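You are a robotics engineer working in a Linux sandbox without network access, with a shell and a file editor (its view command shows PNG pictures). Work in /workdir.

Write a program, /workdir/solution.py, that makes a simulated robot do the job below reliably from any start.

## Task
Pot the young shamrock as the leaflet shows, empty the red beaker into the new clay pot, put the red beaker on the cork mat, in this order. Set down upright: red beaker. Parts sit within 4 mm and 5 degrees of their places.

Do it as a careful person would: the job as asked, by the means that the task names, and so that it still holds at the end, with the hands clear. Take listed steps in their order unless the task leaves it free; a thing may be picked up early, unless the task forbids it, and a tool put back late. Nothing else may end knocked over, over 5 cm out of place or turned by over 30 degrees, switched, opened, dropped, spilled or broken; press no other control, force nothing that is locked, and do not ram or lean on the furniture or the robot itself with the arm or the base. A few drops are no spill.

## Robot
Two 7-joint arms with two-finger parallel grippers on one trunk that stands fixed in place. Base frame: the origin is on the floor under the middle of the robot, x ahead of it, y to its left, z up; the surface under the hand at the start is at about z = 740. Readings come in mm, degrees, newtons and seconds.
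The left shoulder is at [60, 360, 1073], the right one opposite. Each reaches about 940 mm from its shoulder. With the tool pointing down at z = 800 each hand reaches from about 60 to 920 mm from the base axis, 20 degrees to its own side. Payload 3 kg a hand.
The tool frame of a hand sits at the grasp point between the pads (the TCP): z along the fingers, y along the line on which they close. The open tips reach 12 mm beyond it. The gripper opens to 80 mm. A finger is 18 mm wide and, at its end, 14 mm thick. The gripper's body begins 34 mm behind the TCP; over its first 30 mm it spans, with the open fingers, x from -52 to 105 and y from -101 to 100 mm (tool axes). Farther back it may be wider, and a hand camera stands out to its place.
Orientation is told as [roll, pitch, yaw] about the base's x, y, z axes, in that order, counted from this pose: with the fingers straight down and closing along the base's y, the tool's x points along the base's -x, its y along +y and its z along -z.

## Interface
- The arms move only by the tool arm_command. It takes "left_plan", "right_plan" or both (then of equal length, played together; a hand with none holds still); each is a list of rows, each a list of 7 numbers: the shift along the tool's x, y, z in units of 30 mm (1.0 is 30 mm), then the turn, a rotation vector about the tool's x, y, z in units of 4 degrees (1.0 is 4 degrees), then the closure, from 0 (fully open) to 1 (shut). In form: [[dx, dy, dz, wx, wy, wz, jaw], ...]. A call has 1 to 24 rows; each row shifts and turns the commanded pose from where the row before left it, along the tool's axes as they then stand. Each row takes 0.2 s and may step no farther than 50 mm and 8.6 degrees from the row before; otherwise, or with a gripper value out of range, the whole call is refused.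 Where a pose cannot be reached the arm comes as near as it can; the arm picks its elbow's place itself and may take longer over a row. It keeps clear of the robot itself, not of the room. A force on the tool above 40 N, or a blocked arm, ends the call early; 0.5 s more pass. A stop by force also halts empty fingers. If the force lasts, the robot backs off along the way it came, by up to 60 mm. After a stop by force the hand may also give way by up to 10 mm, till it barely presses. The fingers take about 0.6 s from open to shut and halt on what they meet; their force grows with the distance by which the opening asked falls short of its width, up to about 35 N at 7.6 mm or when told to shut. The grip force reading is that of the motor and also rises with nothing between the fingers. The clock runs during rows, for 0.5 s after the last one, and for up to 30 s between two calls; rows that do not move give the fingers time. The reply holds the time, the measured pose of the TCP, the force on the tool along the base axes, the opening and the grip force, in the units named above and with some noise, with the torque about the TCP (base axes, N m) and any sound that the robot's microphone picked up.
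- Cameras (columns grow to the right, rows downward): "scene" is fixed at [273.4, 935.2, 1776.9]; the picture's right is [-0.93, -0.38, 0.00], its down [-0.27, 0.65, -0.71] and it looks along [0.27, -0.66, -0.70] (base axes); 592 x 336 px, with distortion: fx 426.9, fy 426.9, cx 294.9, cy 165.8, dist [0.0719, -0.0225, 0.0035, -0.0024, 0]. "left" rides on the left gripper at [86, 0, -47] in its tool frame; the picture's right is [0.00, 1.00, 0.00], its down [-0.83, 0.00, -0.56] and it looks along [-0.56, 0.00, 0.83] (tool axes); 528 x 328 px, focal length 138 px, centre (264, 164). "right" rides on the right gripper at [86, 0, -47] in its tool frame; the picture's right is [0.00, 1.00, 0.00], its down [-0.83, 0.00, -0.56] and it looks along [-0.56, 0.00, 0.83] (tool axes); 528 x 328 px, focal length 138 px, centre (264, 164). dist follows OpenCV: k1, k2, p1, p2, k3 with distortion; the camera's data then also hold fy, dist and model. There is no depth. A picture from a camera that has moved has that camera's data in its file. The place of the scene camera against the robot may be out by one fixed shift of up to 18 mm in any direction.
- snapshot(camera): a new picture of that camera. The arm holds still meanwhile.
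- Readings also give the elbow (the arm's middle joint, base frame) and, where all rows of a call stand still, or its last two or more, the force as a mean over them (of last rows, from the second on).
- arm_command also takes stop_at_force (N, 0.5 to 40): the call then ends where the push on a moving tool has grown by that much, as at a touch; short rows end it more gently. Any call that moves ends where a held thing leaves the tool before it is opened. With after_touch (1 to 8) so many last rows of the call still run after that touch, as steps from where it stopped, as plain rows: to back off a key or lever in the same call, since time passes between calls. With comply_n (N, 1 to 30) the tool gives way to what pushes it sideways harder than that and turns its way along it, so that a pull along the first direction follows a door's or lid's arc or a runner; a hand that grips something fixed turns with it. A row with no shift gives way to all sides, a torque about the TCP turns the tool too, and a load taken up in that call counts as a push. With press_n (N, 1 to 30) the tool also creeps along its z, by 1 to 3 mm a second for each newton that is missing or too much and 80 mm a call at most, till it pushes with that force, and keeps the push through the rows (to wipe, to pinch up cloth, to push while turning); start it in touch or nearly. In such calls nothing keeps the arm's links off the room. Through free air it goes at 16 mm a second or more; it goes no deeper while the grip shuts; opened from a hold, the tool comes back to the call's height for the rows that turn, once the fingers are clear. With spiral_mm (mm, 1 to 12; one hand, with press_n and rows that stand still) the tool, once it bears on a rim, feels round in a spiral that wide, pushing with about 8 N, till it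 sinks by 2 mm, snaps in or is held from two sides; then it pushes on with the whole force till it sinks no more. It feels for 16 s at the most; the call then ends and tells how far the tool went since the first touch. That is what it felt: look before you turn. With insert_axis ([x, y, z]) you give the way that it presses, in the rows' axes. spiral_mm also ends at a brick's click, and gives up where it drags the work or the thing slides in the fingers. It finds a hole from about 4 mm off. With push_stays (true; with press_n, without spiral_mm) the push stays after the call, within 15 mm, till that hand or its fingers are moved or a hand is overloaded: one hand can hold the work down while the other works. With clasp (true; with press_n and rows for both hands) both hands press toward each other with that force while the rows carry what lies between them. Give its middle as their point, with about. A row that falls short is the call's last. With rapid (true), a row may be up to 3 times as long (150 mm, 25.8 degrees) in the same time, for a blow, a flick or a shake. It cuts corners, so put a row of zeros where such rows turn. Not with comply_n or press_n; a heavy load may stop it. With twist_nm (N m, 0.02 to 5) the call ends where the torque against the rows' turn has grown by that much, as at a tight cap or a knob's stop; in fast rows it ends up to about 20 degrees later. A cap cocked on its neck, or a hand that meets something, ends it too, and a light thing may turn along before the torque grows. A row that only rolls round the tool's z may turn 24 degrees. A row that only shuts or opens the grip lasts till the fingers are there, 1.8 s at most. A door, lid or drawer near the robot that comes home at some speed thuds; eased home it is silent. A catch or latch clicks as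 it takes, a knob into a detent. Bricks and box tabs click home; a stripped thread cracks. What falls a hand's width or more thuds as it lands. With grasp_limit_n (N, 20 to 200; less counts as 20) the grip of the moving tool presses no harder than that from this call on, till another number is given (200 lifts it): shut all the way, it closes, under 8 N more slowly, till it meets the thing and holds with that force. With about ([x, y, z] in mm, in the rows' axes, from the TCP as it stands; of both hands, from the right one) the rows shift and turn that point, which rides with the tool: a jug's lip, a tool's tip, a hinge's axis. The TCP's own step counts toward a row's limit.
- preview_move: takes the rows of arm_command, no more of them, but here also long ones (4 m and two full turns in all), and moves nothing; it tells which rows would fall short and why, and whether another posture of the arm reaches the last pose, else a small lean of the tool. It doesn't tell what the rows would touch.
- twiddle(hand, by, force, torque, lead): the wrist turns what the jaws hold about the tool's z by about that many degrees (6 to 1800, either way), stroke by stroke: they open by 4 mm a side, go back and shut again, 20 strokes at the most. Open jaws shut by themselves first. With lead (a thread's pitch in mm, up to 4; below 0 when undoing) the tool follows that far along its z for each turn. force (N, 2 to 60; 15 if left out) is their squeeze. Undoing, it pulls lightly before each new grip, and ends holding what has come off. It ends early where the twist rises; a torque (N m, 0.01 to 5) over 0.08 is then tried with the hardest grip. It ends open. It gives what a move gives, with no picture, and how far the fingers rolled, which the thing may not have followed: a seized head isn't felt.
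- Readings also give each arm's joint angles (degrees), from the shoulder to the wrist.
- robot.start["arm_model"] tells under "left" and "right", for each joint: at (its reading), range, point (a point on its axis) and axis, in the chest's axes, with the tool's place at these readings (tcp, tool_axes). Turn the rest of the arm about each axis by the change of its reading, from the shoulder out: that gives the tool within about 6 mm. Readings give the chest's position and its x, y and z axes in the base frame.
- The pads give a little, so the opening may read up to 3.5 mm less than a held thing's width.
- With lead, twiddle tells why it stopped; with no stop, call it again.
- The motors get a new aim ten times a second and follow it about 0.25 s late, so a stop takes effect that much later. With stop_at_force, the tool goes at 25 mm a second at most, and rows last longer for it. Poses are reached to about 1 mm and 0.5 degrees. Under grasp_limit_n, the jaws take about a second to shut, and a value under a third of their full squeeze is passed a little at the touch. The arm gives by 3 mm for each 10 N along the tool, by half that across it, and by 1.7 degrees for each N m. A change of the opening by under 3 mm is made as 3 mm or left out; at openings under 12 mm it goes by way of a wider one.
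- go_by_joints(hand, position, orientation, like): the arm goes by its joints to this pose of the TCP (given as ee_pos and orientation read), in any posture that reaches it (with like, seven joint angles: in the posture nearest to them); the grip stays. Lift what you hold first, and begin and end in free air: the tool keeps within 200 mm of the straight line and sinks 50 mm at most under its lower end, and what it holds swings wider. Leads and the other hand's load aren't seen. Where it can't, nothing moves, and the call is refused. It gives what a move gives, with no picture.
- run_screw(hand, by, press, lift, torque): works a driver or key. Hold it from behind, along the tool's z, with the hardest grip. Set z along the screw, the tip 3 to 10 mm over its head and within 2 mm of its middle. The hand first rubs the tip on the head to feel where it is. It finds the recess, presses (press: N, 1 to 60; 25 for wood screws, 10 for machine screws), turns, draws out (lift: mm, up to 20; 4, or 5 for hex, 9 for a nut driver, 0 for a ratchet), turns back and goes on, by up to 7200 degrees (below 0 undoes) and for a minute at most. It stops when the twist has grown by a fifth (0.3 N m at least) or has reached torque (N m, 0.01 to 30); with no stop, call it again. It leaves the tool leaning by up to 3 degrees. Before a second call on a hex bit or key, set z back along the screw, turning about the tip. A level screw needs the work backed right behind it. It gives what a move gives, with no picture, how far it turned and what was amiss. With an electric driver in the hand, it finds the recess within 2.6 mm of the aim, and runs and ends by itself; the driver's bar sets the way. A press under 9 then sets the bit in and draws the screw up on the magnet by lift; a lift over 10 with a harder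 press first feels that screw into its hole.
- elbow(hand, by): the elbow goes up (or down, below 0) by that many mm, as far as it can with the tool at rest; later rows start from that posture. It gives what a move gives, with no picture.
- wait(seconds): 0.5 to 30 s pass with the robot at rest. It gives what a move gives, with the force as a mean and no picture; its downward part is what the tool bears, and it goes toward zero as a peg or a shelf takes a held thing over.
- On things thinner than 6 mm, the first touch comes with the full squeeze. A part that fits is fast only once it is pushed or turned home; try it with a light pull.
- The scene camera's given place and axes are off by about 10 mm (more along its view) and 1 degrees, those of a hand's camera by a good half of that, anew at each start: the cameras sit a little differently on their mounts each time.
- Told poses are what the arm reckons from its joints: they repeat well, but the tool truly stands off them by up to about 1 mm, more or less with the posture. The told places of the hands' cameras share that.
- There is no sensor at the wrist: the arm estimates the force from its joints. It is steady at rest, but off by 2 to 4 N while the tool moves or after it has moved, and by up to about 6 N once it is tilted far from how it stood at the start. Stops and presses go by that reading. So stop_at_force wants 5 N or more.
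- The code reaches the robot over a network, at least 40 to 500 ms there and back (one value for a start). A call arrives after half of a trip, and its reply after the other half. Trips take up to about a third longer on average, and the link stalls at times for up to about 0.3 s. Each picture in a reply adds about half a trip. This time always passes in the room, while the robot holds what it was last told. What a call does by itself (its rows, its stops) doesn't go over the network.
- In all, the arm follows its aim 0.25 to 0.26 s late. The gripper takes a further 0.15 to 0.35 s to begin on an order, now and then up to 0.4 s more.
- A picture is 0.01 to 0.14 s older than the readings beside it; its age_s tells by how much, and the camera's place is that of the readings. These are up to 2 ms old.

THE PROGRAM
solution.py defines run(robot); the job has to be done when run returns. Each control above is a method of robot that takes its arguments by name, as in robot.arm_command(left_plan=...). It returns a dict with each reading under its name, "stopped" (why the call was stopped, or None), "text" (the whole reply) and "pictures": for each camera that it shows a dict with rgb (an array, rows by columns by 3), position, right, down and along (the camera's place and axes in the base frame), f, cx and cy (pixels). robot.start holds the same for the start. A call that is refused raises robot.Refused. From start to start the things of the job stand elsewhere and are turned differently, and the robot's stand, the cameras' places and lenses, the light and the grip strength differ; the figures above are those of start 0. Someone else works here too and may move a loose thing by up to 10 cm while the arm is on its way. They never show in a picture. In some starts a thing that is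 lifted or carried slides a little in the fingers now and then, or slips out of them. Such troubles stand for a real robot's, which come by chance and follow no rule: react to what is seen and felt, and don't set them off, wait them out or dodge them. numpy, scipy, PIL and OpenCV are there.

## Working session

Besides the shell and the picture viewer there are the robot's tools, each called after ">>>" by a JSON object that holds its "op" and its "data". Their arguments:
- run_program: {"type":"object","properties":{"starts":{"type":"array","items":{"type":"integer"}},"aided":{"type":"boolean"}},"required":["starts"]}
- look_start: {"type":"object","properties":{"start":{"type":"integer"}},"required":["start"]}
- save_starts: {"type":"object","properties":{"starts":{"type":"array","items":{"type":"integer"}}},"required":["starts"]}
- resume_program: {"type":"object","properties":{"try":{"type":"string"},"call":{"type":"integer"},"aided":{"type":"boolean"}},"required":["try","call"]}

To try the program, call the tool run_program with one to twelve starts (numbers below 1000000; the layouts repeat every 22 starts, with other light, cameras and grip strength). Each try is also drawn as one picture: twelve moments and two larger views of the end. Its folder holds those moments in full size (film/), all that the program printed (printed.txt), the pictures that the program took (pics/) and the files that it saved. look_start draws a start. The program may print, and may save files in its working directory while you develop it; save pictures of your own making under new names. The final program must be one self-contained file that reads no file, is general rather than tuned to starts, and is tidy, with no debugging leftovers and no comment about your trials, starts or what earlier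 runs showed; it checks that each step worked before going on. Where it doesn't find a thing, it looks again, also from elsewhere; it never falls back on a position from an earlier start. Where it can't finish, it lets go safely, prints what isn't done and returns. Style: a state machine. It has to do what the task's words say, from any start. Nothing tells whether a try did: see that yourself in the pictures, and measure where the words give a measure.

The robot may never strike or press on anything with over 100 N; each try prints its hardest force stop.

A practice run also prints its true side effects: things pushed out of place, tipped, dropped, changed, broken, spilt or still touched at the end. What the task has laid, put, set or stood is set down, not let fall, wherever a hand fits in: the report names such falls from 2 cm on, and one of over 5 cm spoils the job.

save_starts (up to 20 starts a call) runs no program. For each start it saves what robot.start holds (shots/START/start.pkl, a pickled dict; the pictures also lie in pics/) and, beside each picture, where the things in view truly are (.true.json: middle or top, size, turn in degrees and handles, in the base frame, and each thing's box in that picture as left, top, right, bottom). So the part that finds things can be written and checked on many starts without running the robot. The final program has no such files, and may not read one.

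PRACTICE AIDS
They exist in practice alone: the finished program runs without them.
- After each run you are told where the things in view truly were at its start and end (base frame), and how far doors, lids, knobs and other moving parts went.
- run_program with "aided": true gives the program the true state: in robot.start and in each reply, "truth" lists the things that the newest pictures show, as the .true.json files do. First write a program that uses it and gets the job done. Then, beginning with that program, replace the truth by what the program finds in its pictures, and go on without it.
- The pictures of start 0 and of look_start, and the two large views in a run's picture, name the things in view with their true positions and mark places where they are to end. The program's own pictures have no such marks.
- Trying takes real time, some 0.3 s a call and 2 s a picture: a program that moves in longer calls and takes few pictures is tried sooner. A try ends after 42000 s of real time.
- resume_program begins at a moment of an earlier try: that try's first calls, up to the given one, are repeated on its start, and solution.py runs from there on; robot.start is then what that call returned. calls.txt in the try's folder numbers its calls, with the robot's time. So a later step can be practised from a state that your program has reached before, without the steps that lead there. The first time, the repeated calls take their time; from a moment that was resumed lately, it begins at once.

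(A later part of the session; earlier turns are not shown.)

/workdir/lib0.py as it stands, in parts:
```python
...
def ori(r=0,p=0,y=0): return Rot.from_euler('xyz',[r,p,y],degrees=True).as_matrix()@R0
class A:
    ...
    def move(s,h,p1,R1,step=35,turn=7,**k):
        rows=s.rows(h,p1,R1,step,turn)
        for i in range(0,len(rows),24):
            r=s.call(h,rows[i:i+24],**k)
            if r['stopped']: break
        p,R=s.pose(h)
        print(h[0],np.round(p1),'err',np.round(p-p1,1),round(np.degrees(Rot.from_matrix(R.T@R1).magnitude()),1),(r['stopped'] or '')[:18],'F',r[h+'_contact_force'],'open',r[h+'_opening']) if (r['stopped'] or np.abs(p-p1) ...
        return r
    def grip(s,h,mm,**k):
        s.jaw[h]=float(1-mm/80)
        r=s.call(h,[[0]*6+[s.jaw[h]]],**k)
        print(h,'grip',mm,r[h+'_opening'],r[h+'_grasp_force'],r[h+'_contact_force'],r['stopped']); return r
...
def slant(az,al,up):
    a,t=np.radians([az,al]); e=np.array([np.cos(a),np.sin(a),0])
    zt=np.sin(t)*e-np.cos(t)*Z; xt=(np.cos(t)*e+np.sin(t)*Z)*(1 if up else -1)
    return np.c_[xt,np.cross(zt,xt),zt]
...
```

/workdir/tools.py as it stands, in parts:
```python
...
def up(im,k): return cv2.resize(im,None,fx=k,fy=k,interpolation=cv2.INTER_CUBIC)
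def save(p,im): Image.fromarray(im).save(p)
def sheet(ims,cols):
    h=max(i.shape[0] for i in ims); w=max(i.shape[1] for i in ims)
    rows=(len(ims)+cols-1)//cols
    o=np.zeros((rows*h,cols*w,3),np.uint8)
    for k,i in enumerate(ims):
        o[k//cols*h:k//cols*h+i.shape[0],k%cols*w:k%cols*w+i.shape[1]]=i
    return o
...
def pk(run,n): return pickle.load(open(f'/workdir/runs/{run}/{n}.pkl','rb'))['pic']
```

>>> {"op": "run_program", "data": {"starts": [4], "aided": true}}

```text
start 4: the program ran to its end; ended at 79 s after 67 calls; force stops 0; side effects: none; picture: runs/009_start4/film.png
truly, at the start (base frame, mm): wooden pot stand middle [677.0, 42.0, 750.0], turned -63.0 degrees; yellow name label middle [623.0, -138.0, 769.0], turned -99.0 degrees; glazed saucer middle [651.0, 270.0, 753.0], turned -168.0 degrees; new clay pot middle [854.0, 396.0, 783.0], turned 87.0 degrees; drainage disc middle [583.0, 439.0, 746.0], turned -116.0 degrees; coir disc middle [717.0, 411.0, 747.0], turned 50.0 degrees; young shamrock middle [745.0, -314.0, 763.0], turned 125.0 degrees; red beaker middle [787.0, -162.0, 810.0], turned 85.0 degrees; cork mat top [589.0, -290.0, 745.0], turned -87.0 degrees; first young leaf tuft middle [722.0, -296.0, 830.0], turned to 0.0 degrees (shut -45.0, open 60.0); second young leaf tuft middle [723.0, -330.0, 834.0], turned to 0.0 degrees (shut -45.0, open 60.0); fifth young leaf tuft middle [754.0, -288.0, 834.0], turned to 0.0 degrees (shut -45.0, open 60.0); third young leaf tuft middle [754.0, -338.0, 838.0], turned to 0.0 degrees (shut -45.0, open 60.0); fourth young leaf tuft middle [772.0, -314.0, 836.0], turned to 0.0 degrees (shut -45.0, open 60.0); little label block middle [623.0, -138.0, 750.0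], turned -99.0 degrees; cork mat middle [589.0, -290.0, 743.0], turned -87.0 degrees
truly, at the end (base frame, mm): wooden pot stand middle [677.0, 42.0, 750.0], turned -63.0 degrees; yellow name label middle [623.0, -138.0, 769.0], turned -99.0 degrees; glazed saucer middle [651.0, 270.0, 753.0], turned -168.0 degrees; new clay pot middle [854.0, 396.0, 783.0], turned 87.0 degrees; drainage disc middle [583.0, 439.0, 746.0], turned -116.0 degrees; coir disc middle [717.0, 411.0, 747.0], turned 50.0 degrees; young shamrock middle [752.0, -306.0, 763.0], turned 135.0 degrees; red beaker middle [787.0, -162.0, 810.0], turned 85.0 degrees; cork mat top [589.0, -290.0, 745.0], turned -87.0 degrees; little label block middle [623.0, -138.0, 750.0], turned -99.0 degrees; first young leaf tuft middle [727.0, -292.0, 830.0], turned to -0.7 degrees (shut -45.0, open 60.0); fifth young leaf tuft middle [757.0, -280.0, 834.0], turned to 0.0 degrees (shut -45.0, open 60.0); second young leaf tuft middle [733.0, -327.0, 834.0], turned to 0.4 degrees (shut -45.0, open 60.0); fourth young leaf tuft middle [778.0, -302.0, 836.0], turned to -0.2 degrees (shut -45.0, open 60.0); cork mat middle [589.0, -290.0, 743.0], turned -87.0 degrees; third young leaf tuft middle [765.0, -329.0, 838.0], turned to 0.7 degrees (shut -45.0, open 60.0)
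truly, parts that move: first young leaf tuft turns from -45 (shut) to 60 (open) degrees: 0 at the start, -6.3 to 0 on the way, -0.7 at the end; second young leaf tuft turns from -45 (shut) to 60 (open) degrees: 0 at the start, 0 to 17.4 on the way, 0.4 at the end; fifth young leaf tuft turns from -45 (shut) to 60 (open) degrees: 0 at the start, -9.6 to 8.9 on the way, 0 at the end; third young leaf tuft turns from -45 (shut) to 60 (open) degrees: 0 at the start, -9.9 to 7.1 on the way, 0.7 at the end; fourth young leaf tuft turns from -45 (shut) to 60 (open) degrees: 0 at the start, -0.5 to 0 on the way, -0.2 at the end
w 125.0
   850 ([745.0, -314.0, 763.0], 0) [0.0, 0.0, 0.0, 0.0, 0.0]
r [ 745. -314.  835.] err [ 0.5 -0.1  3.9] 0.3 stopped in row 4 ( F [1.2, -2.0, 1.5] open 79.9
   835 ([748.0, -312.0, 763.0], 0) [-2.5, 0.0, -0.2, 9.2, 0.0]
   == yaw -36 ([748.0, -312.0, 763.0], 0) [-0.7, 0.0, -0.5, 0.7, 0.0]
plant yaw 125.0
   850 ([748.0, -312.0, 763.0], 0) [-0.7, 0.0, -0.5, 0.7, 0.0]
   835 ([753.0, -307.0, 763.0], 0) [-7.8, 0.0, -0.4, 16.8, 0.0]
r [ 748. -312.  820.] err [ 0.8  0.  14. ] 0.4 stopped in row 3 ( F [-0.3, -0.6, -0.3] open 79.9
   820 ([754.0, -307.0, 763.0], 0) [-9.6, 0.0, -0.4, 17.4, 0.0]
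   == yaw -24 ([754.0, -307.0, 763.0], 0) [-0.7, 0.0, -0.4, 0.6, 0.0]
plant yaw 128.0
   850 ([754.0, -307.0, 763.0], 0) [-0.7, 0.0, -0.4, 0.6, 0.0]
   835 ([757.0, -304.0, 763.0], 0) [-6.3, 0.0, -0.4, 13.1, 0.0]
r [ 754. -307.  820.] err [ 0.9 -0.1 14.3] 0.5 stopped in row 3 ( F [-0.6, -1.7, 2.1] open 79.9
   820 ([757.0, -303.0, 763.0], 0) [-7.4, 0.0, -0.3, 13.4, 0.0]
   == yaw -12 ([757.0, -303.0, 763.0], 0) [-0.7, 0.0, -0.3, 0.6, 0.0]
plant yaw 127.0
   850 ([757.0, -303.0, 763.0], 0) [-0.7, 0.0, -0.3, 0.6, 0.0]
r [ 757. -303.  835.] err [0.1 0.2 9. ] 0.2 stopped in row 4 ( F [0.2, -1.1, 1.5] open 79.9
   835 ([756.0, -306.0, 763.0], 0) [7.4, 0.0, -0.3, 0.6, -0.2]
   == yaw 0 ([756.0, -306.0, 763.0], 0) [0.7, 0.0, -0.3, 0.6, -0.2]
plant yaw 130.0
   850 ([756.0, -306.0, 763.0], 0) [0.7, 0.0, -0.3, 0.6, -0.2]
r [ 756. -306.  835.] err [ 0.9 -0.5  7.9] 0.2 stopped in row 4 ( F [-2.9, -1.5, -0.4] open 79.9
   835 ([756.0, -313.0, 763.0], 0) [8.9, 0.0, -0.3, 0.5, -9.9]
   == yaw 12 ([756.0, -313.0, 763.0], 0) [0.7, 0.0, -0.3, 0.5, -0.7]
plant yaw 133.0
   850 ([756.0, -313.0, 763.0], 0) [0.7, 0.0, -0.3, 0.5, -0.7]
r [ 756. -313.  835.] err [-0.3  0.1  9.3] 0.4 stopped in row 4 ( F [-0.8, 0.2, 1.5] open 79.9
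   835 ([756.0, -315.0, 763.0], 0) [6.5, 0.0, -0.3, 0.5, -0.0]
   == yaw 24 ([756.0, -314.0, 763.0], 0) [0.7, 0.0, -0.3, 0.5, -0.1]
plant yaw 133.0
   850 ([756.0, -314.0, 763.0], 0) [0.7, 0.0, -0.3, 0.5, 0.3]
r [ 756. -314.  835.] err [ 0.6 -0.5 11. ] 0.4 stopped in row 4 ( F [1.2, -1.5, 1.9] open 79.9
   835 ([755.0, -312.0, 763.0], 0) [1.2, 0.0, -0.3, 0.4, 4.8]
   == yaw 36 ([755.0, -312.0, 763.0], 0) [0.7, 0.0, -0.3, 0.4, 0.7]
plant yaw 133.0
   850 ([754.0, -310.0, 763.0], 0) [0.7, 0.0, -0.2, 0.4, 1.5]
r [ 755. -312.  835.] err [ 1.  -0.2 10.9] 0.4 stopped in row 4 ( F [-0.7, -1.4, 2.2] open 79.9
   835 ([752.0, -306.0, 763.0], 0) [0.0, -6.3, -0.2, 0.4, 7.1]
```

```bash
cd /workdir; python3 -c "
from measure import *
r='009_start4'
f=lambda n:up((255*(pk(r,n)['rgb'][::-1,::-1][0:200,130:400]/255.)**.8).astype(np.uint8),3)
save('tmp/a.png',sheet([f('hand_side'),f('hand_back')],2))
"; cat lib0.py > solution.py; cat >> solution.py <<'E'
def run(robot):
    a=A(robot); h='right'
    a.move('left',[480,450,1100],ori())
    a.move(h,[650,-420,980],ori(0,0,110)); a.grip(h,0)
    a.move(h,[650,-420,980],slant(70,20,1))
    def state():
        T=a.r.snapshot(camera=h)['truth']; P=[t for t in T if t['name']=='young shamrock'][0]
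        return np.array(P['centre']),P['yaw'],{t['name'][:3]:t['now'] for t in T if 'tuft' in t['name']}
    for rel in (165,128):
      for z in (880,868,856,844,832,820,808,798):
        c,yaw,T0=state(); az=yaw+rel+180; e=np.array([np.cos(np.radians(az)),np.sin(np.radians(az)),0]); R=slant(az,76,1)
        tip=lambda D:np.r_[c[:2],z]-e*D-R[:,2]*12
        a.move(h,tip(66),R)
        for D in range(54,10,-4):
            a.move(h,tip(D),R); c1,y1,T=state()
            if np.abs(c1-c).max()>=1.5 or max(abs(T[k]-T0[k]) for k in T if k in T0)>1: break
        print(rel,z,'D',D,'moved',c1-c,'contact',round(D+(c1-c)@e,1),y1-yaw,T)
        a.move(h,tip(66),R)
E
```

```text
(no output)
```

View /workdir/tmp/a.png

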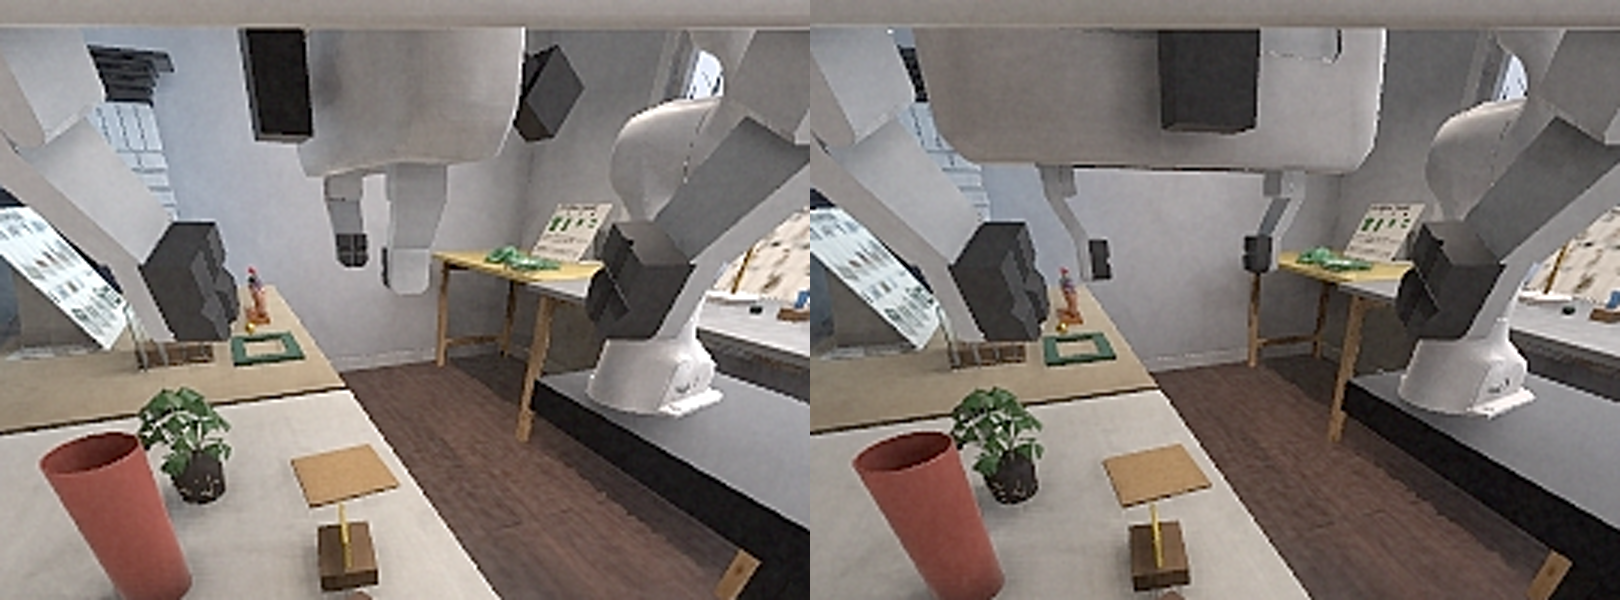

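>>> {"op": "run_program", "data": {"starts": [4], "aided": true}}

```text
start 4: the program ran to its end; ended at 199 s after 404 calls; force stops 0; side effects: none; picture: runs/010_start4/film.png
truly, at the start (base frame, mm): wooden pot stand middle [677.0, 42.0, 750.0], turned -63.0 degrees; yellow name label middle [623.0, -138.0, 769.0], turned -99.0 degrees; glazed saucer middle [651.0, 270.0, 753.0], turned -168.0 degrees; new clay pot middle [854.0, 396.0, 783.0], turned 87.0 degrees; drainage disc middle [583.0, 439.0, 746.0], turned -116.0 degrees; coir disc middle [717.0, 411.0, 747.0], turned 50.0 degrees; young shamrock middle [745.0, -314.0, 763.0], turned 125.0 degrees; red beaker middle [787.0, -162.0, 810.0], turned 85.0 degrees; cork mat top [589.0, -290.0, 745.0], turned -87.0 degrees; first young leaf tuft middle [722.0, -296.0, 830.0], turned to 0.0 degrees (shut -45.0, open 60.0); second young leaf tuft middle [723.0, -330.0, 834.0], turned to 0.0 degrees (shut -45.0, open 60.0); fifth young leaf tuft middle [754.0, -288.0, 834.0], turned to 0.0 degrees (shut -45.0, open 60.0); third young leaf tuft middle [754.0, -338.0, 838.0], turned to 0.0 degrees (shut -45.0, open 60.0); fourth young leaf tuft middle [772.0, -314.0, 836.0], turned to 0.0 degrees (shut -45.0, open 60.0); little label block middle [623.0, -138.0, 750.0], turned -99.0 degrees; cork mat middle [589.0, -290.0, 743.0], turned -87.0 degrees
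truly, at the end (base frame, mm): wooden pot stand middle [677.0, 42.0, 750.0], turned -63.0 degrees; yellow name label middle [623.0, -138.0, 769.0], turned -99.0 degrees; glazed saucer middle [651.0, 270.0, 753.0], turned -168.0 degrees; new clay pot middle [854.0, 396.0, 783.0], turned 87.0 degrees; drainage disc middle [583.0, 439.0, 746.0], turned -116.0 degrees; coir disc middle [717.0, 411.0, 747.0], turned 50.0 degrees; young shamrock middle [745.0, -314.0, 763.0], turned 125.0 degrees; red beaker middle [787.0, -162.0, 810.0], turned 85.0 degrees; cork mat top [589.0, -290.0, 745.0], turned -87.0 degrees; second young leaf tuft middle [723.0, -330.0, 834.0], turned to 0.0 degrees (shut -45.0, open 60.0); first young leaf tuft middle [722.0, -296.0, 830.0], turned to 0.0 degrees (shut -45.0, open 60.0); third young leaf tuft middle [754.0, -338.0, 838.0], turned to 0.0 degrees (shut -45.0, open 60.0); fifth young leaf tuft middle [754.0, -288.0, 834.0], turned to 0.0 degrees (shut -45.0, open 60.0); fourth young leaf tuft middle [772.0, -314.0, 836.0], turned to 0.0 degrees (shut -45.0, open 60.0); cork mat middle [589.0, -290.0, 743.0], turned -87.0 degrees; little label block middle [623.0, -138.0, 750.0], turned -99.0 degrees
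truly, parts that move: first young leaf tuft turns from -45 (shut) to 60 (open) degrees: 0 at the start, 0 to 0 on the way, 0 at the end; second young leaf tuft turns from -45 (shut) to 60 (open) degrees: 0 at the start, 0 to 0 on the way, 0 at the end; fifth young leaf tuft turns from -45 (shut) to 60 (open) degrees: 0 at the start, 0 to 0 on the way, 0 at the end; third young leaf tuft turns from -45 (shut) to 60 (open) degrees: 0 at the start, 0 to 0 on the way, 0 at the end; fourth young leaf tuft turns from -45 (shut) to 60 (open) degrees: 0 at the start, 0 to 0 on the way, 0 at the end
 [0. 0. 0.] contact 14.0 0.0 {'sec': 0.0, 'fir': 0.0, 'thi': 0.0, 'fif': 0.0, 'fou': 0.0}
r [ 722. -388.  823.] err [-27.8  73.1  70.9] 27.7  F [-2.3, -1.1, 2.1] open 0.0
r [ 722. -388.  811.] err [-28.   72.9  82. ] 27.7  F [-1.2, -1.6, 0.8] open 0.0
r [ 726. -377.  811.] err [-31.5  61.2  80.7] 27.3  F [-0.7, -0.7, 0.8] open 0.0
r [ 727. -373.  811.] err [-33.   57.7  79.8] 27.6  F [-1.7, -1.5, 1.0] open 0.0
r [ 728. -369.  811.] err [-33.9  53.8  78.7] 27.6  F [-1.7, -2.0, 1.4] open 0.0
r [ 729. -365.  811.] err [-34.4  50.   78.1] 27.3  F [-0.8, -2.4, -0.6] open 0.0
r [ 730. -361.  811.] err [-35.8  46.   77.1] 27.3  F [-1.0, -2.2, -0.5] open 0.0
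r [ 732. -358.  811.] err [-37.   42.1  77.1] 27.3  F [-1.0, -2.3, -0.7] open 0.0
r [ 733. -354.  811.] err [-37.8  39.3  75.8] 27.3  F [-2.2, -2.9, -0.1] open 0.0
r [ 734. -350.  811.] err [-38.9  35.6  74.8] 27.3  F [-3.3, -3.2, 1.1] open 0.0
r [ 735. -346.  811.] err [-39.2  32.2  74.6] 27.3  F [-2.4, -3.7, 0.2] open 0.0
r [ 736. -342.  811.] err [-40.4  28.5  73.8] 26.9  F [-2.2, -2.8, 1.3] open 0.0
r [ 738. -339.  811.] err [-42.1  25.3  72.7] 26.9  F [-2.1, -4.5, 1.4] open 0.0
128 808 D 14 moved [0. 0. 0.] contact 14.0 0.0 {'sec': 0.0, 'fir': 0.0, 'thi': 0.0, 'fif': 0.0, 'fou': 0.0}
r [ 722. -388.  811.] err [-26.6  74.4  71.6] 27.3  F [-3.4, -2.8, 1.5] open 0.0
r [ 722. -388.  801.] err [-26.6  74.4  81.8] 27.3  F [-3.4, -2.7, 1.3] open 0.0
r [ 726. -377.  801.] err [-30.   62.7  80.3] 26.9  F [-3.0, 0.2, 2.2] open 0.0
r [ 727. -373.  801.] err [-31.4  59.   79.3] 27.0  F [-2.6, -1.4, 2.4] open 0.0
r [ 728. -369.  801.] err [-32.5  55.2  78.3] 27.2  F [-2.9, -3.5, -0.1] open 0.0
r [ 729. -365.  801.] err [-32.6  51.8  76.9] 27.2  F [-2.6, -4.6, 0.3] open 0.0
r [ 730. -361.  801.] err [-33.9  48.   76. ] 26.9  F [-3.3, -4.9, 1.5] open 0.0
r [ 732. -358.  801.] err [-35.1  44.3  75.9] 26.9  F [-3.8, -3.4, 0.2] open 0.0
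r [ 733. -354.  801.] err [-36.4  40.4  75.1] 26.9  F [-3.1, -3.0, 1.2] open 0.0
r [ 734. -350.  801.] err [-38.   37.3  74.1] 26.9  F [-3.0, -3.0, 0.4] open 0.0
r [ 735. -346.  801.] err [-38.3  33.6  73.7] 26.9  F [-2.8, -2.9, -0.2] open 0.0
r [ 736. -342.  801.] err [-39.8  29.8  72.6] 27.0  F [-1.1, -2.7, 1.2] open 0.0
r [ 738. -339.  801.] err [-40.5  26.5  71.3] 27.0  F [-2.7, -2.8, -0.8] open 0.0
128 798 D 14 moved [0. 0. 0.] contact 14.0 0.0 {'sec': 0.0, 'fir': 0.0, 'thi': 0.0, 'fif': 0.0, 'fou': 0.0}
r [ 722. -388.  801.] err [-25.3  76.7  71.8] 27.0  F [-1.7, -3.6, -1.0] open 0.0
```

```bash
cd /workdir; ls; cat lib0.py; cat kin.py; cat tools.py
```

```text
kin.py
lib0.py
measure.py
pics
runs
shots
solution.py
start0
tmp
tools.py
import numpy as np, pickle
from scipy.spatial.transform import Rotation as Rot
R0=np.diag([-1.,1,-1])
def ori(r=0,p=0,y=0): return Rot.from_euler('xyz',[r,p,y],degrees=True).as_matrix()@R0
class A:
    def __init__(s,robot):
        s.r=robot; s.last=robot.start; s.jaw={'left':0.,'right':0.}
        for h in s.jaw:
            o=s.last[h+'_opening']; s.jaw[h]=0. if o>79 else 1.
        s.verbose=False
    def pose(s,h): return np.array(s.last[h+'_ee_pos'],float), ori(*s.last[h+'_orientation'])
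    def rows(s,h,p1,R1,step=35,turn=7,n=None):
        p0,Ra=s.pose(h); p1=np.array(p1,float)
        w=Rot.from_matrix(Ra.T@R1).as_rotvec()
        n=n or int(max(1,np.ceil(np.linalg.norm(p1-p0)/step),np.ceil(np.degrees(np.linalg.norm(w))/turn)))
        out=[]; R=Ra
        for i in range(n):
            out.append(list(R.T@(p1-p0)/n/30)+list(np.degrees(w)/n/4)+[s.jaw[h]])
            R=R@Rot.from_rotvec(w/n).as_matrix()
        return [[float(x) for x in r] for r in out]
    def call(s,h,rows,**k):
        s.last=s.r.arm_command(**{h+'_plan':rows},**k); return s.last
    def move(s,h,p1,R1,step=35,turn=7,**k):
        rows=s.rows(h,p1,R1,step,turn)
        for i in range(0,len(rows),24):
            r=s.call(h,rows[i:i+24],**k)
            if r['stopped']: break
        p,R=s.pose(h)
        print(h[0],np.round(p1),'err',np.round(p-p1,1),round(np.degrees(Rot.from_matrix(R.T@R1).magnitude()),1),(r['stopped'] or '')[:18],'F',r[h+'_contact_force'],'open',r[h+'_opening']) if (r['stopped'] or np.abs(p-p1).max()>3 or s.verbose) else 0
        return r
    def grip(s,h,mm,**k):
        s.jaw[h]=float(1-mm/80)
        r=s.call(h,[[0]*6+[s.jaw[h]]],**k)
        print(h,'grip',mm,r[h+'_opening'],r[h+'_grasp_force'],r[h+'_contact_force'],r['stopped']); return r
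    def snap(s,c,name=None):
        r=s.r.snapshot(camera=c); p=r['pictures'][c]
        if name: pickle.dump(dict(pic=p,reading={k:v for k,v in r.items() if k!='pictures'}),open(name+'.pkl','wb'))
        return p
    def look(s,h,target,dist,R,name=None):
        cam=np.array(target,float)-R@np.array([-.5633,0,.8262])*dist
        s.move(h,cam-R@np.array([86,0,-47.]),R); return s.snap(h,name)
    def T(s,name,cam=None,pic=None):
        if cam:
            r=s.r.snapshot(camera=cam)
            if pic: pickle.dump(dict(pic=r['pictures'][cam],reading={k:v for k,v in r.items() if k!='pictures'}),open(pic+'.pkl','wb'))
        else: r=s.r.start
        for t in r['truth']:
            if t['name']==name and 'centre' in t: return t
def rim(c,r,z,az,tilt,flip):
    a,t=np.radians([az,tilt]); e=np.array([np.cos(a),np.sin(a),0]); Z=np.array([0,0,1.])
    zt=-np.cos(t)*Z-np.sin(t)*e; yt=flip*(np.cos(t)*e-np.sin(t)*Z)
    return np.array([c[0],c[1],z])+r*e, np.c_[np.cross(yt,zt),yt,zt]
def recess(t):
    y=np.radians(t['yaw']); return np.array(t['centre'][:2])+16*np.array([-np.sin(y),np.cos(y)])
def show(t): print('   TRUE',t and (t['name'],t['centre'],t.get('yaw'),t.get('tilt'),t.get('foot_top_z')))
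Z=np.array([0,0,1.])
def slant(az,al,up):
    a,t=np.radians([az,al]); e=np.array([np.cos(a),np.sin(a),0])
    zt=np.sin(t)*e-np.cos(t)*Z; xt=(np.cos(t)*e+np.sin(t)*Z)*(1 if up else -1)
    return np.c_[xt,np.cross(zt,xt),zt]
def tufts(a,h,pic=None,tag=''):
    r=a.r.snapshot(camera=h)
    if pic: pickle.dump(dict(pic=r['pictures'][h]),open(pic+'.pkl','wb'))
    T=sorted([t for t in r['truth'] if 'tuft' in t['name']],key=lambda t:t['name'][:3]); P=[t for t in r['truth'] if t['name']=='young shamrock']
    print('  ',tag,P and (P[0]['centre'],P[0]['tilt']),[t['now'] for t in T]); return P and P[0]
def goj(a,h,p,R,like=None):
    e=Rot.from_matrix(R@R0).as_euler('xyz',degrees=True)
    k=dict(like=like) if like else {}
    a.last=a.r.go_by_joints(hand=h,position=[float(x) for x in p],orientation=[float(x) for x in e],**k)
import numpy as np
from scipy.spatial.transform import Rotation as Rot
R0=np.diag([-1.,1,-1])
def ori(r=0,p=0,y=0): return Rot.from_euler('xyz',[r,p,y],degrees=True).as_matrix()@R0
class Chain:
    def __init__(s,m,chest,axes):
        C=np.array(axes,float).T; o=np.array(chest,float)
        s.at=np.radians(m['at']); s.lo,s.hi=np.radians(m['range']).T
        s.pt=np.array(m['point'])@C.T+o; s.ax=np.array(m['axis'])@C.T; s.ax/=np.linalg.norm(s.ax,axis=1)[:,None]
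        s.tcp=C@m['tcp']+o; s.R=C@np.array(m['tool_axes']).T
        s.K=np.array([np.cross(np.eye(3),a) for a in s.ax]); s.K2=s.K@s.K
    def fk(s,q):
        n=len(q); R=np.tile(np.eye(3),(n,1,1)); t=np.zeros((n,3)); P=np.empty((n,7,3)); A=np.empty((n,7,3))
        for j in range(7):
            P[:,j]=R@s.pt[j]+t; A[:,j]=R@s.ax[j]; d=(q[:,j]-s.at[j])[:,None,None]
            R=R@(np.eye(3)+np.sin(d)*s.K[j]+(1-np.cos(d))*s.K2[j]); t=P[:,j]-R@s.pt[j]
        return R@s.tcp+t,R@s.R,P,A
    def ik(s,q,p,R,it=40,margin=3):
        q=q.copy(); m=np.radians(margin)
        for _ in range(it):
            p0,Ra,P,A=s.fk(q)
            e=np.c_[(p-p0)/300,Rot.from_matrix(R@Ra.transpose(0,2,1)).as_rotvec()]
            e*=np.minimum(1,.3/np.maximum(np.linalg.norm(e,axis=1),1e-9))[:,None]
            J=np.concatenate([np.cross(A,p0[:,None]-P)/300,A],2)
            dq=(J@np.linalg.solve(J.transpose(0,2,1)@J+2e-3*np.eye(6),e[...,None]))[...,0]
            q=np.clip(q+dq,s.lo+m,s.hi-m)
        p0,Ra,_,_=s.fk(q)
        return q,np.linalg.norm(p-p0,axis=1)+200*Rot.from_matrix(R@Ra.transpose(0,2,1)).magnitude()
import pickle, json, numpy as np, cv2
from PIL import Image
def start(n): return pickle.load(open(f'/workdir/shots/{n}/start.pkl','rb'))
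def truth(n):
    out={}
    for c in ('scene','right','left'):
        for t in json.load(open(f'/workdir/shots/{n}/pics/000_{c}.true.json'))['things']:
            if t['name']=='cork mat' and 'top' in t: out['cork top']=t
            else: out.setdefault(t['name'],t)
    return out
def up(im,k): return cv2.resize(im,None,fx=k,fy=k,interpolation=cv2.INTER_CUBIC)
def save(p,im): Image.fromarray(im).save(p)
def sheet(ims,cols):
    h=max(i.shape[0] for i in ims); w=max(i.shape[1] for i in ims)
    rows=(len(ims)+cols-1)//cols
    o=np.zeros((rows*h,cols*w,3),np.uint8)
    for k,i in enumerate(ims):
        o[k//cols*h:k//cols*h+i.shape[0],k%cols*w:k%cols*w+i.shape[1]]=i
    return o
def ray(p,u,v):
    x=(u-p['cx'])/p['f']; y=(v-p['cy'])/p.get('fy',p['f'])
    if 'dist' in p and p['dist'] is not None:
        q=cv2.undistortPoints(np.array([[[x,y]]],float),np.eye(3),np.array(p['dist'],float))[0,0]; x,y=q
    return np.array(p['right'])*x+np.array(p['down'])*y+np.array(p['along'])
def hit(p,u,v,z):
    d=ray(p,u,v); o=np.array(p['position']); return o+d*(z-o[2])/d[2]
def tri(obs):
    A=np.zeros((3,3)); b=np.zeros(3)
    for p,u,v in obs:
        d=ray(p,u,v); d/=np.linalg.norm(d); M=np.eye(3)-np.outer(d,d); A+=M; b+=M@np.array(p['position'])
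    return np.linalg.solve(A,b)
def pic(path):
    p=json.load(open(path[:-4]+'.json')); p['rgb']=np.array(Image.open(path).convert('RGB')); return p
def pk(run,n): return pickle.load(open(f'/workdir/runs/{run}/{n}.pkl','rb'))['pic']
```

```bash
cd /workdir; cat measure.py; sed -n '/^def run/,$p' solution.py; ls runs; cat shots/4/pics/*scene*.true.json | head -c 4000
```

```text
from tools import *
from scipy.optimize import least_squares
from scipy.spatial.transform import Rotation as Rot
from scipy.ndimage import map_coordinates, gaussian_filter
def proj(p,X,d=np.zeros(6)):
    R=np.array([p['right'],p['down'],p['along']]).T; o=np.array(p['position'])+R@d[:3]; R=R@Rot.from_rotvec(np.radians(d[3:])).as_matrix()
    c=(X-o)@R; return c[:,:2]/c[:,2:]*p['f']+[p['cx'],p['cy']]
def circ(c,r,z,a0=0,a1=360,n=60):
    a=np.radians(np.linspace(a0,a1,n)); return np.c_[c[0]+r*np.cos(a),c[1]+r*np.sin(a),np.full(n,z)]
def draw(p,curves,d=np.zeros(6),k=4,box=None):
    im=up(np.clip((p['rgb']/255.)**0.7*255,0,255).astype(np.uint8),k).copy()
    for X in curves:
        for u in proj(p,X,d): cv2.circle(im,(int(round((u[0]+.5)*k-.5)),int(round((u[1]+.5)*k-.5))),1,(255,255,0),-1)
    if box: im=im[box[1]*k:box[3]*k,box[0]*k:box[2]*k]
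    return np.ascontiguousarray(im[::-1,::-1])
def seg(a,b,n=20,m=.08): 
    t=np.linspace(m,1-m,n)[:,None]; return np.array(a)*(1-t)+np.array(b)*t
def find(p,X,d,reach):
    im=gaussian_filter(p['rgb'].astype(float),(.5,.5,0)); u=proj(p,X,d); t=np.gradient(u,axis=0); n=np.c_[-t[:,1],t[:,0]]; n/=np.linalg.norm(n,axis=1)[:,None]
    s=np.arange(-reach,reach+.01,.1); P=u[:,None]+s[None,:,None]*n[:,None]
    g=0
    for c in range(3):
        f=lambda Q:map_coordinates(im[...,c],[Q[...,1],Q[...,0]],order=3)
        g=g+(f(P+.5*n[:,None])-f(P-.5*n[:,None]))**2
    k=g.argmax(1); ok=(k>0)&(k<len(s)-1)&(g.max(1)>6)&(u>4).all(1)&(u[:,0]<523)&(u[:,1]<290)
    return u+s[k][:,None]*n,n,ok
def fit(model,x0,sig,reaches=(8,5,3,2,1.5,1.5)):
    x=np.array(x0,float)
    for re in reaches:
        E=[find(p,X,x[:6],re) for p,X in model(x)]
        def res(y): return np.concatenate([(((proj(p,X,y[:6])-e[0])*e[1]).sum(1))[e[2]] for (p,X),e in zip(model(y),E)]+[(y-x0)/sig*.3])
        r=least_squares(res,x,loss='cauchy',f_scale=re/5); x=r.x
    print('rms',np.median(np.abs(r.fun))); return x
def run(robot):
    a=A(robot); h='right'
    a.move('left',[480,450,1100],ori())
    a.move(h,[650,-420,980],ori(0,0,110)); a.grip(h,0)
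    a.move(h,[650,-420,980],slant(70,20,1))
    def state():
        T=a.r.snapshot(camera=h)['truth']; P=[t for t in T if t['name']=='young shamrock'][0]
        return np.array(P['centre']),P['yaw'],{t['name'][:3]:t['now'] for t in T if 'tuft' in t['name']}
    for rel in (165,128):
      for z in (880,868,856,844,832,820,808,798):
        c,yaw,T0=state(); az=yaw+rel+180; e=np.array([np.cos(np.radians(az)),np.sin(np.radians(az)),0]); R=slant(az,76,1)
        tip=lambda D:np.r_[c[:2],z]-e*D-R[:,2]*12
        a.move(h,tip(66),R)
        for D in range(54,10,-4):
            a.move(h,tip(D),R); c1,y1,T=state()
            if np.abs(c1-c).max()>=1.5 or max(abs(T[k]-T0[k]) for k in T if k in T0)>1: break
        print(rel,z,'D',D,'moved',c1-c,'contact',round(D+(c1-c)@e,1),y1-yaw,T)
        a.move(h,tip(66),R)
003_start0
004_start0
005_start0
006_start4
007_start4
008_start4
009_start4
010_start4
{"time_s": 0.0, "things": [{"name": "wooden pot stand", "centre": [677.0, 42.0, 750.0], "size": [176.0, 208.0, 21.0], "yaw": -63.0, "tilt": 0, "foot_top_z": [740.0, 761.0], "box": [252, 135, 322, 176]}, {"name": "yellow name label", "centre": [623.0, -138.0, 769.0], "size": [56.0, 4.0, 44.0], "yaw": -99.0, "tilt": 0, "foot_top_z": [747.0, 791.0], "box": [320, 115, 330, 130]}, {"name": "glazed saucer", "centre": [651.0, 270.0, 753.0], "size": [143.0, 143.0, 27.0], "yaw": -168.0, "tilt": 0, "foot_top_z": [740.0, 767.0], "box": [232, 183, 284, 225]}, {"name": "new clay pot", "centre": [854.0, 396.0, 783.0], "size": [142.0, 142.0, 86.0], "yaw": 87.0, "tilt": 0, "foot_top_z": [740.0, 826.0], "box": [135, 173, 193, 228]}, {"name": "drainage disc", "centre": [583.0, 439.0, 746.0], "size": [56.0, 56.0, 12.0], "yaw": -116.0, "tilt": 0, "foot_top_z": [740.0, 752.0], "box": [237, 249, 261, 271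]}, {"name": "coir disc", "centre": [717.0, 411.0, 747.0], "size": [56.0, 56.0, 13.0], "yaw": 50.0, "tilt": 0, "foot_top_z": [740.0, 753.0], "box": [198, 224, 220, 244]}, {"name": "young shamrock", "centre": [745.0, -314.0, 763.0], "size": [55.0, 55.0, 46.0], "yaw": 125.0, "tilt": 0, "foot_top_z": [740.0, 786.0], "box": [305, 83, 320, 101]}, {"name": "red beaker", "centre": [787.0, -162.0, 810.0], "size": [60.0, 58.0, 140.0], "yaw": 85.0, "tilt": 0, "foot_top_z": [740.0, 880.0], "box": [276, 76, 293, 119]}, {"name": "cork mat", "top": [589.0, -290.0, 745.0], "size": [100.0, 100.0], "yaw": -87.0}, {"name": "first young leaf tuft", "centre": [722.0, -296.0, 830.0], "moves": "turns", "axis": [-0.61, -0.8, 0.0], "pivot": [739.0, -309.0, 788.0], "now": 0.0, "shut_open": [-45.0, 60.0], "box": [312, 69, 324, 91]}, {"name": "second young leaf tuft", "centre": [723.0, -330.0, 834.0], "moves": "turns", "axis": [0.57, -0.82, 0.0], "pivot": [739.0, -318.0, 788.0], "now": 0.0, "shut_open": [-45.0, 60.0], "box": [314, 66, 327, 84]}, {"name": "fifth young leaf tuft", "centre": [754.0, -288.0, 834.0], "moves": "turns", "axis": [-0.94, 0.33, 0.0], "pivot": [748.0, -306.0, 788.0], "now": 0.0, "shut_open": [-45.0, 60.0], "box": [301, 66, 314, 88]}, {"name": "third young leaf tuft", "centre": [754.0, -338.0, 838.0], "moves": "turns", "axis": [0.96, 0.29, 0.0], "pivot": [747.0, -322.0, 788.0], "now": 0.0, "shut_open": [-45.0, 60.0]}, {"name": "fourth young leaf tuft", "centre": [772.0, -314.0, 836.0], "moves": "turns", "axis": [0.02, 1.0, 0.0], "pivot": [753.0, -314.0, 788.0], "now": 0.0, "shut_open": [-45.0, 60.0], "box": [300, 67, 311, 85]}, {"name": "little label block", "centre": [623.0, -138.0, 750.0], "size": [68.0, 50.0, 21.0], "yaw": -99.0, "tilt": 0, "foot_top_z": [740.0, 761.0], "box":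 [313, 119, 336, 138]}, {"name": "cork mat", "centre": [589.0, -290.0, 743.0], "size": [110.0, 110.0, 6.0], "yaw": -87.0, "tilt": 0, "foot_top_z": [740.0, 746.0], "box": [331, 99, 369, 122]}]}
```

```bash
cd /workdir; ls tmp; ls runs/00[4-9]*/ runs/010*/; ls start0/pics pics
```

```text
a.png
b.png
r0.png
r1.png
s0.png
s1.png
runs/004_start0/:
beaker_top.pkl
calls.txt
coir_side.pkl
coir_top.pkl
drain_side.pkl
drain_top.pkl
film
film.png
label_side.pkl
label_top.pkl
pics
plant_side.pkl
plant_top.pkl
pot_side.pkl
pot_top.pkl
printed.txt
saucer_side.pkl
saucer_side0.pkl
saucer_top.pkl
slot.pkl
solution.py
stand_top.pkl
x.pkl

runs/005_start0/:
beaker0.pkl
beaker1.pkl
calls.txt
film
film.png
hand_side.pkl
pics
printed.txt
solution.py

runs/006_start4/:
calls.txt
coir_down.pkl
coir_end.pkl
coir_held.pkl
coir_top.pkl
drai_down.pkl
drai_end.pkl
drai_held.pkl
drai_top.pkl
film
film.png
pics
pot_down.pkl
pot_end.pkl
pot_held.pkl
pot_over.pkl
printed.txt
saucer_down.pkl
saucer_end.pkl
saucer_held.pkl
saucer_over.pkl
solution.py

runs/007_start4/:
calls.txt
coir_down.pkl
coir_end.pkl
coir_held.pkl
coir_top.pkl
drai_down.pkl
drai_end.pkl
drai_held.pkl
drai_top.pkl
film
film.png
pics
plant783.pkl
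plant795.pkl
plant810.pkl
plant825.pkl
plant840.pkl
plant880.pkl
plant_down.pkl
plant_end.pkl
plant_held.pkl
pot_down.pkl
pot_end.pkl
pot_held.pkl
pot_over.pkl
printed.txt
saucer_down.pkl
saucer_end.pkl
saucer_held.pkl
saucer_over.pkl
solution.py

runs/008_start4/:
calls.txt
film
film.png
p0450.pkl
p04518.pkl
p04536.pkl
p1370.pkl
p13736.pkl
p15036.pkl
pics
printed.txt
solution.py

runs/009_start4/:
calls.txt
film
film.png
hand_back.pkl
hand_side.pkl
pics
printed.txt
solution.py

runs/010_start4/:
calls.txt
film
film.png
pics
printed.txt
solution.py
pics:

start0/pics:
000_left.json
000_left.png
000_right.json
000_right.png
000_scene.json
000_scene.png
```

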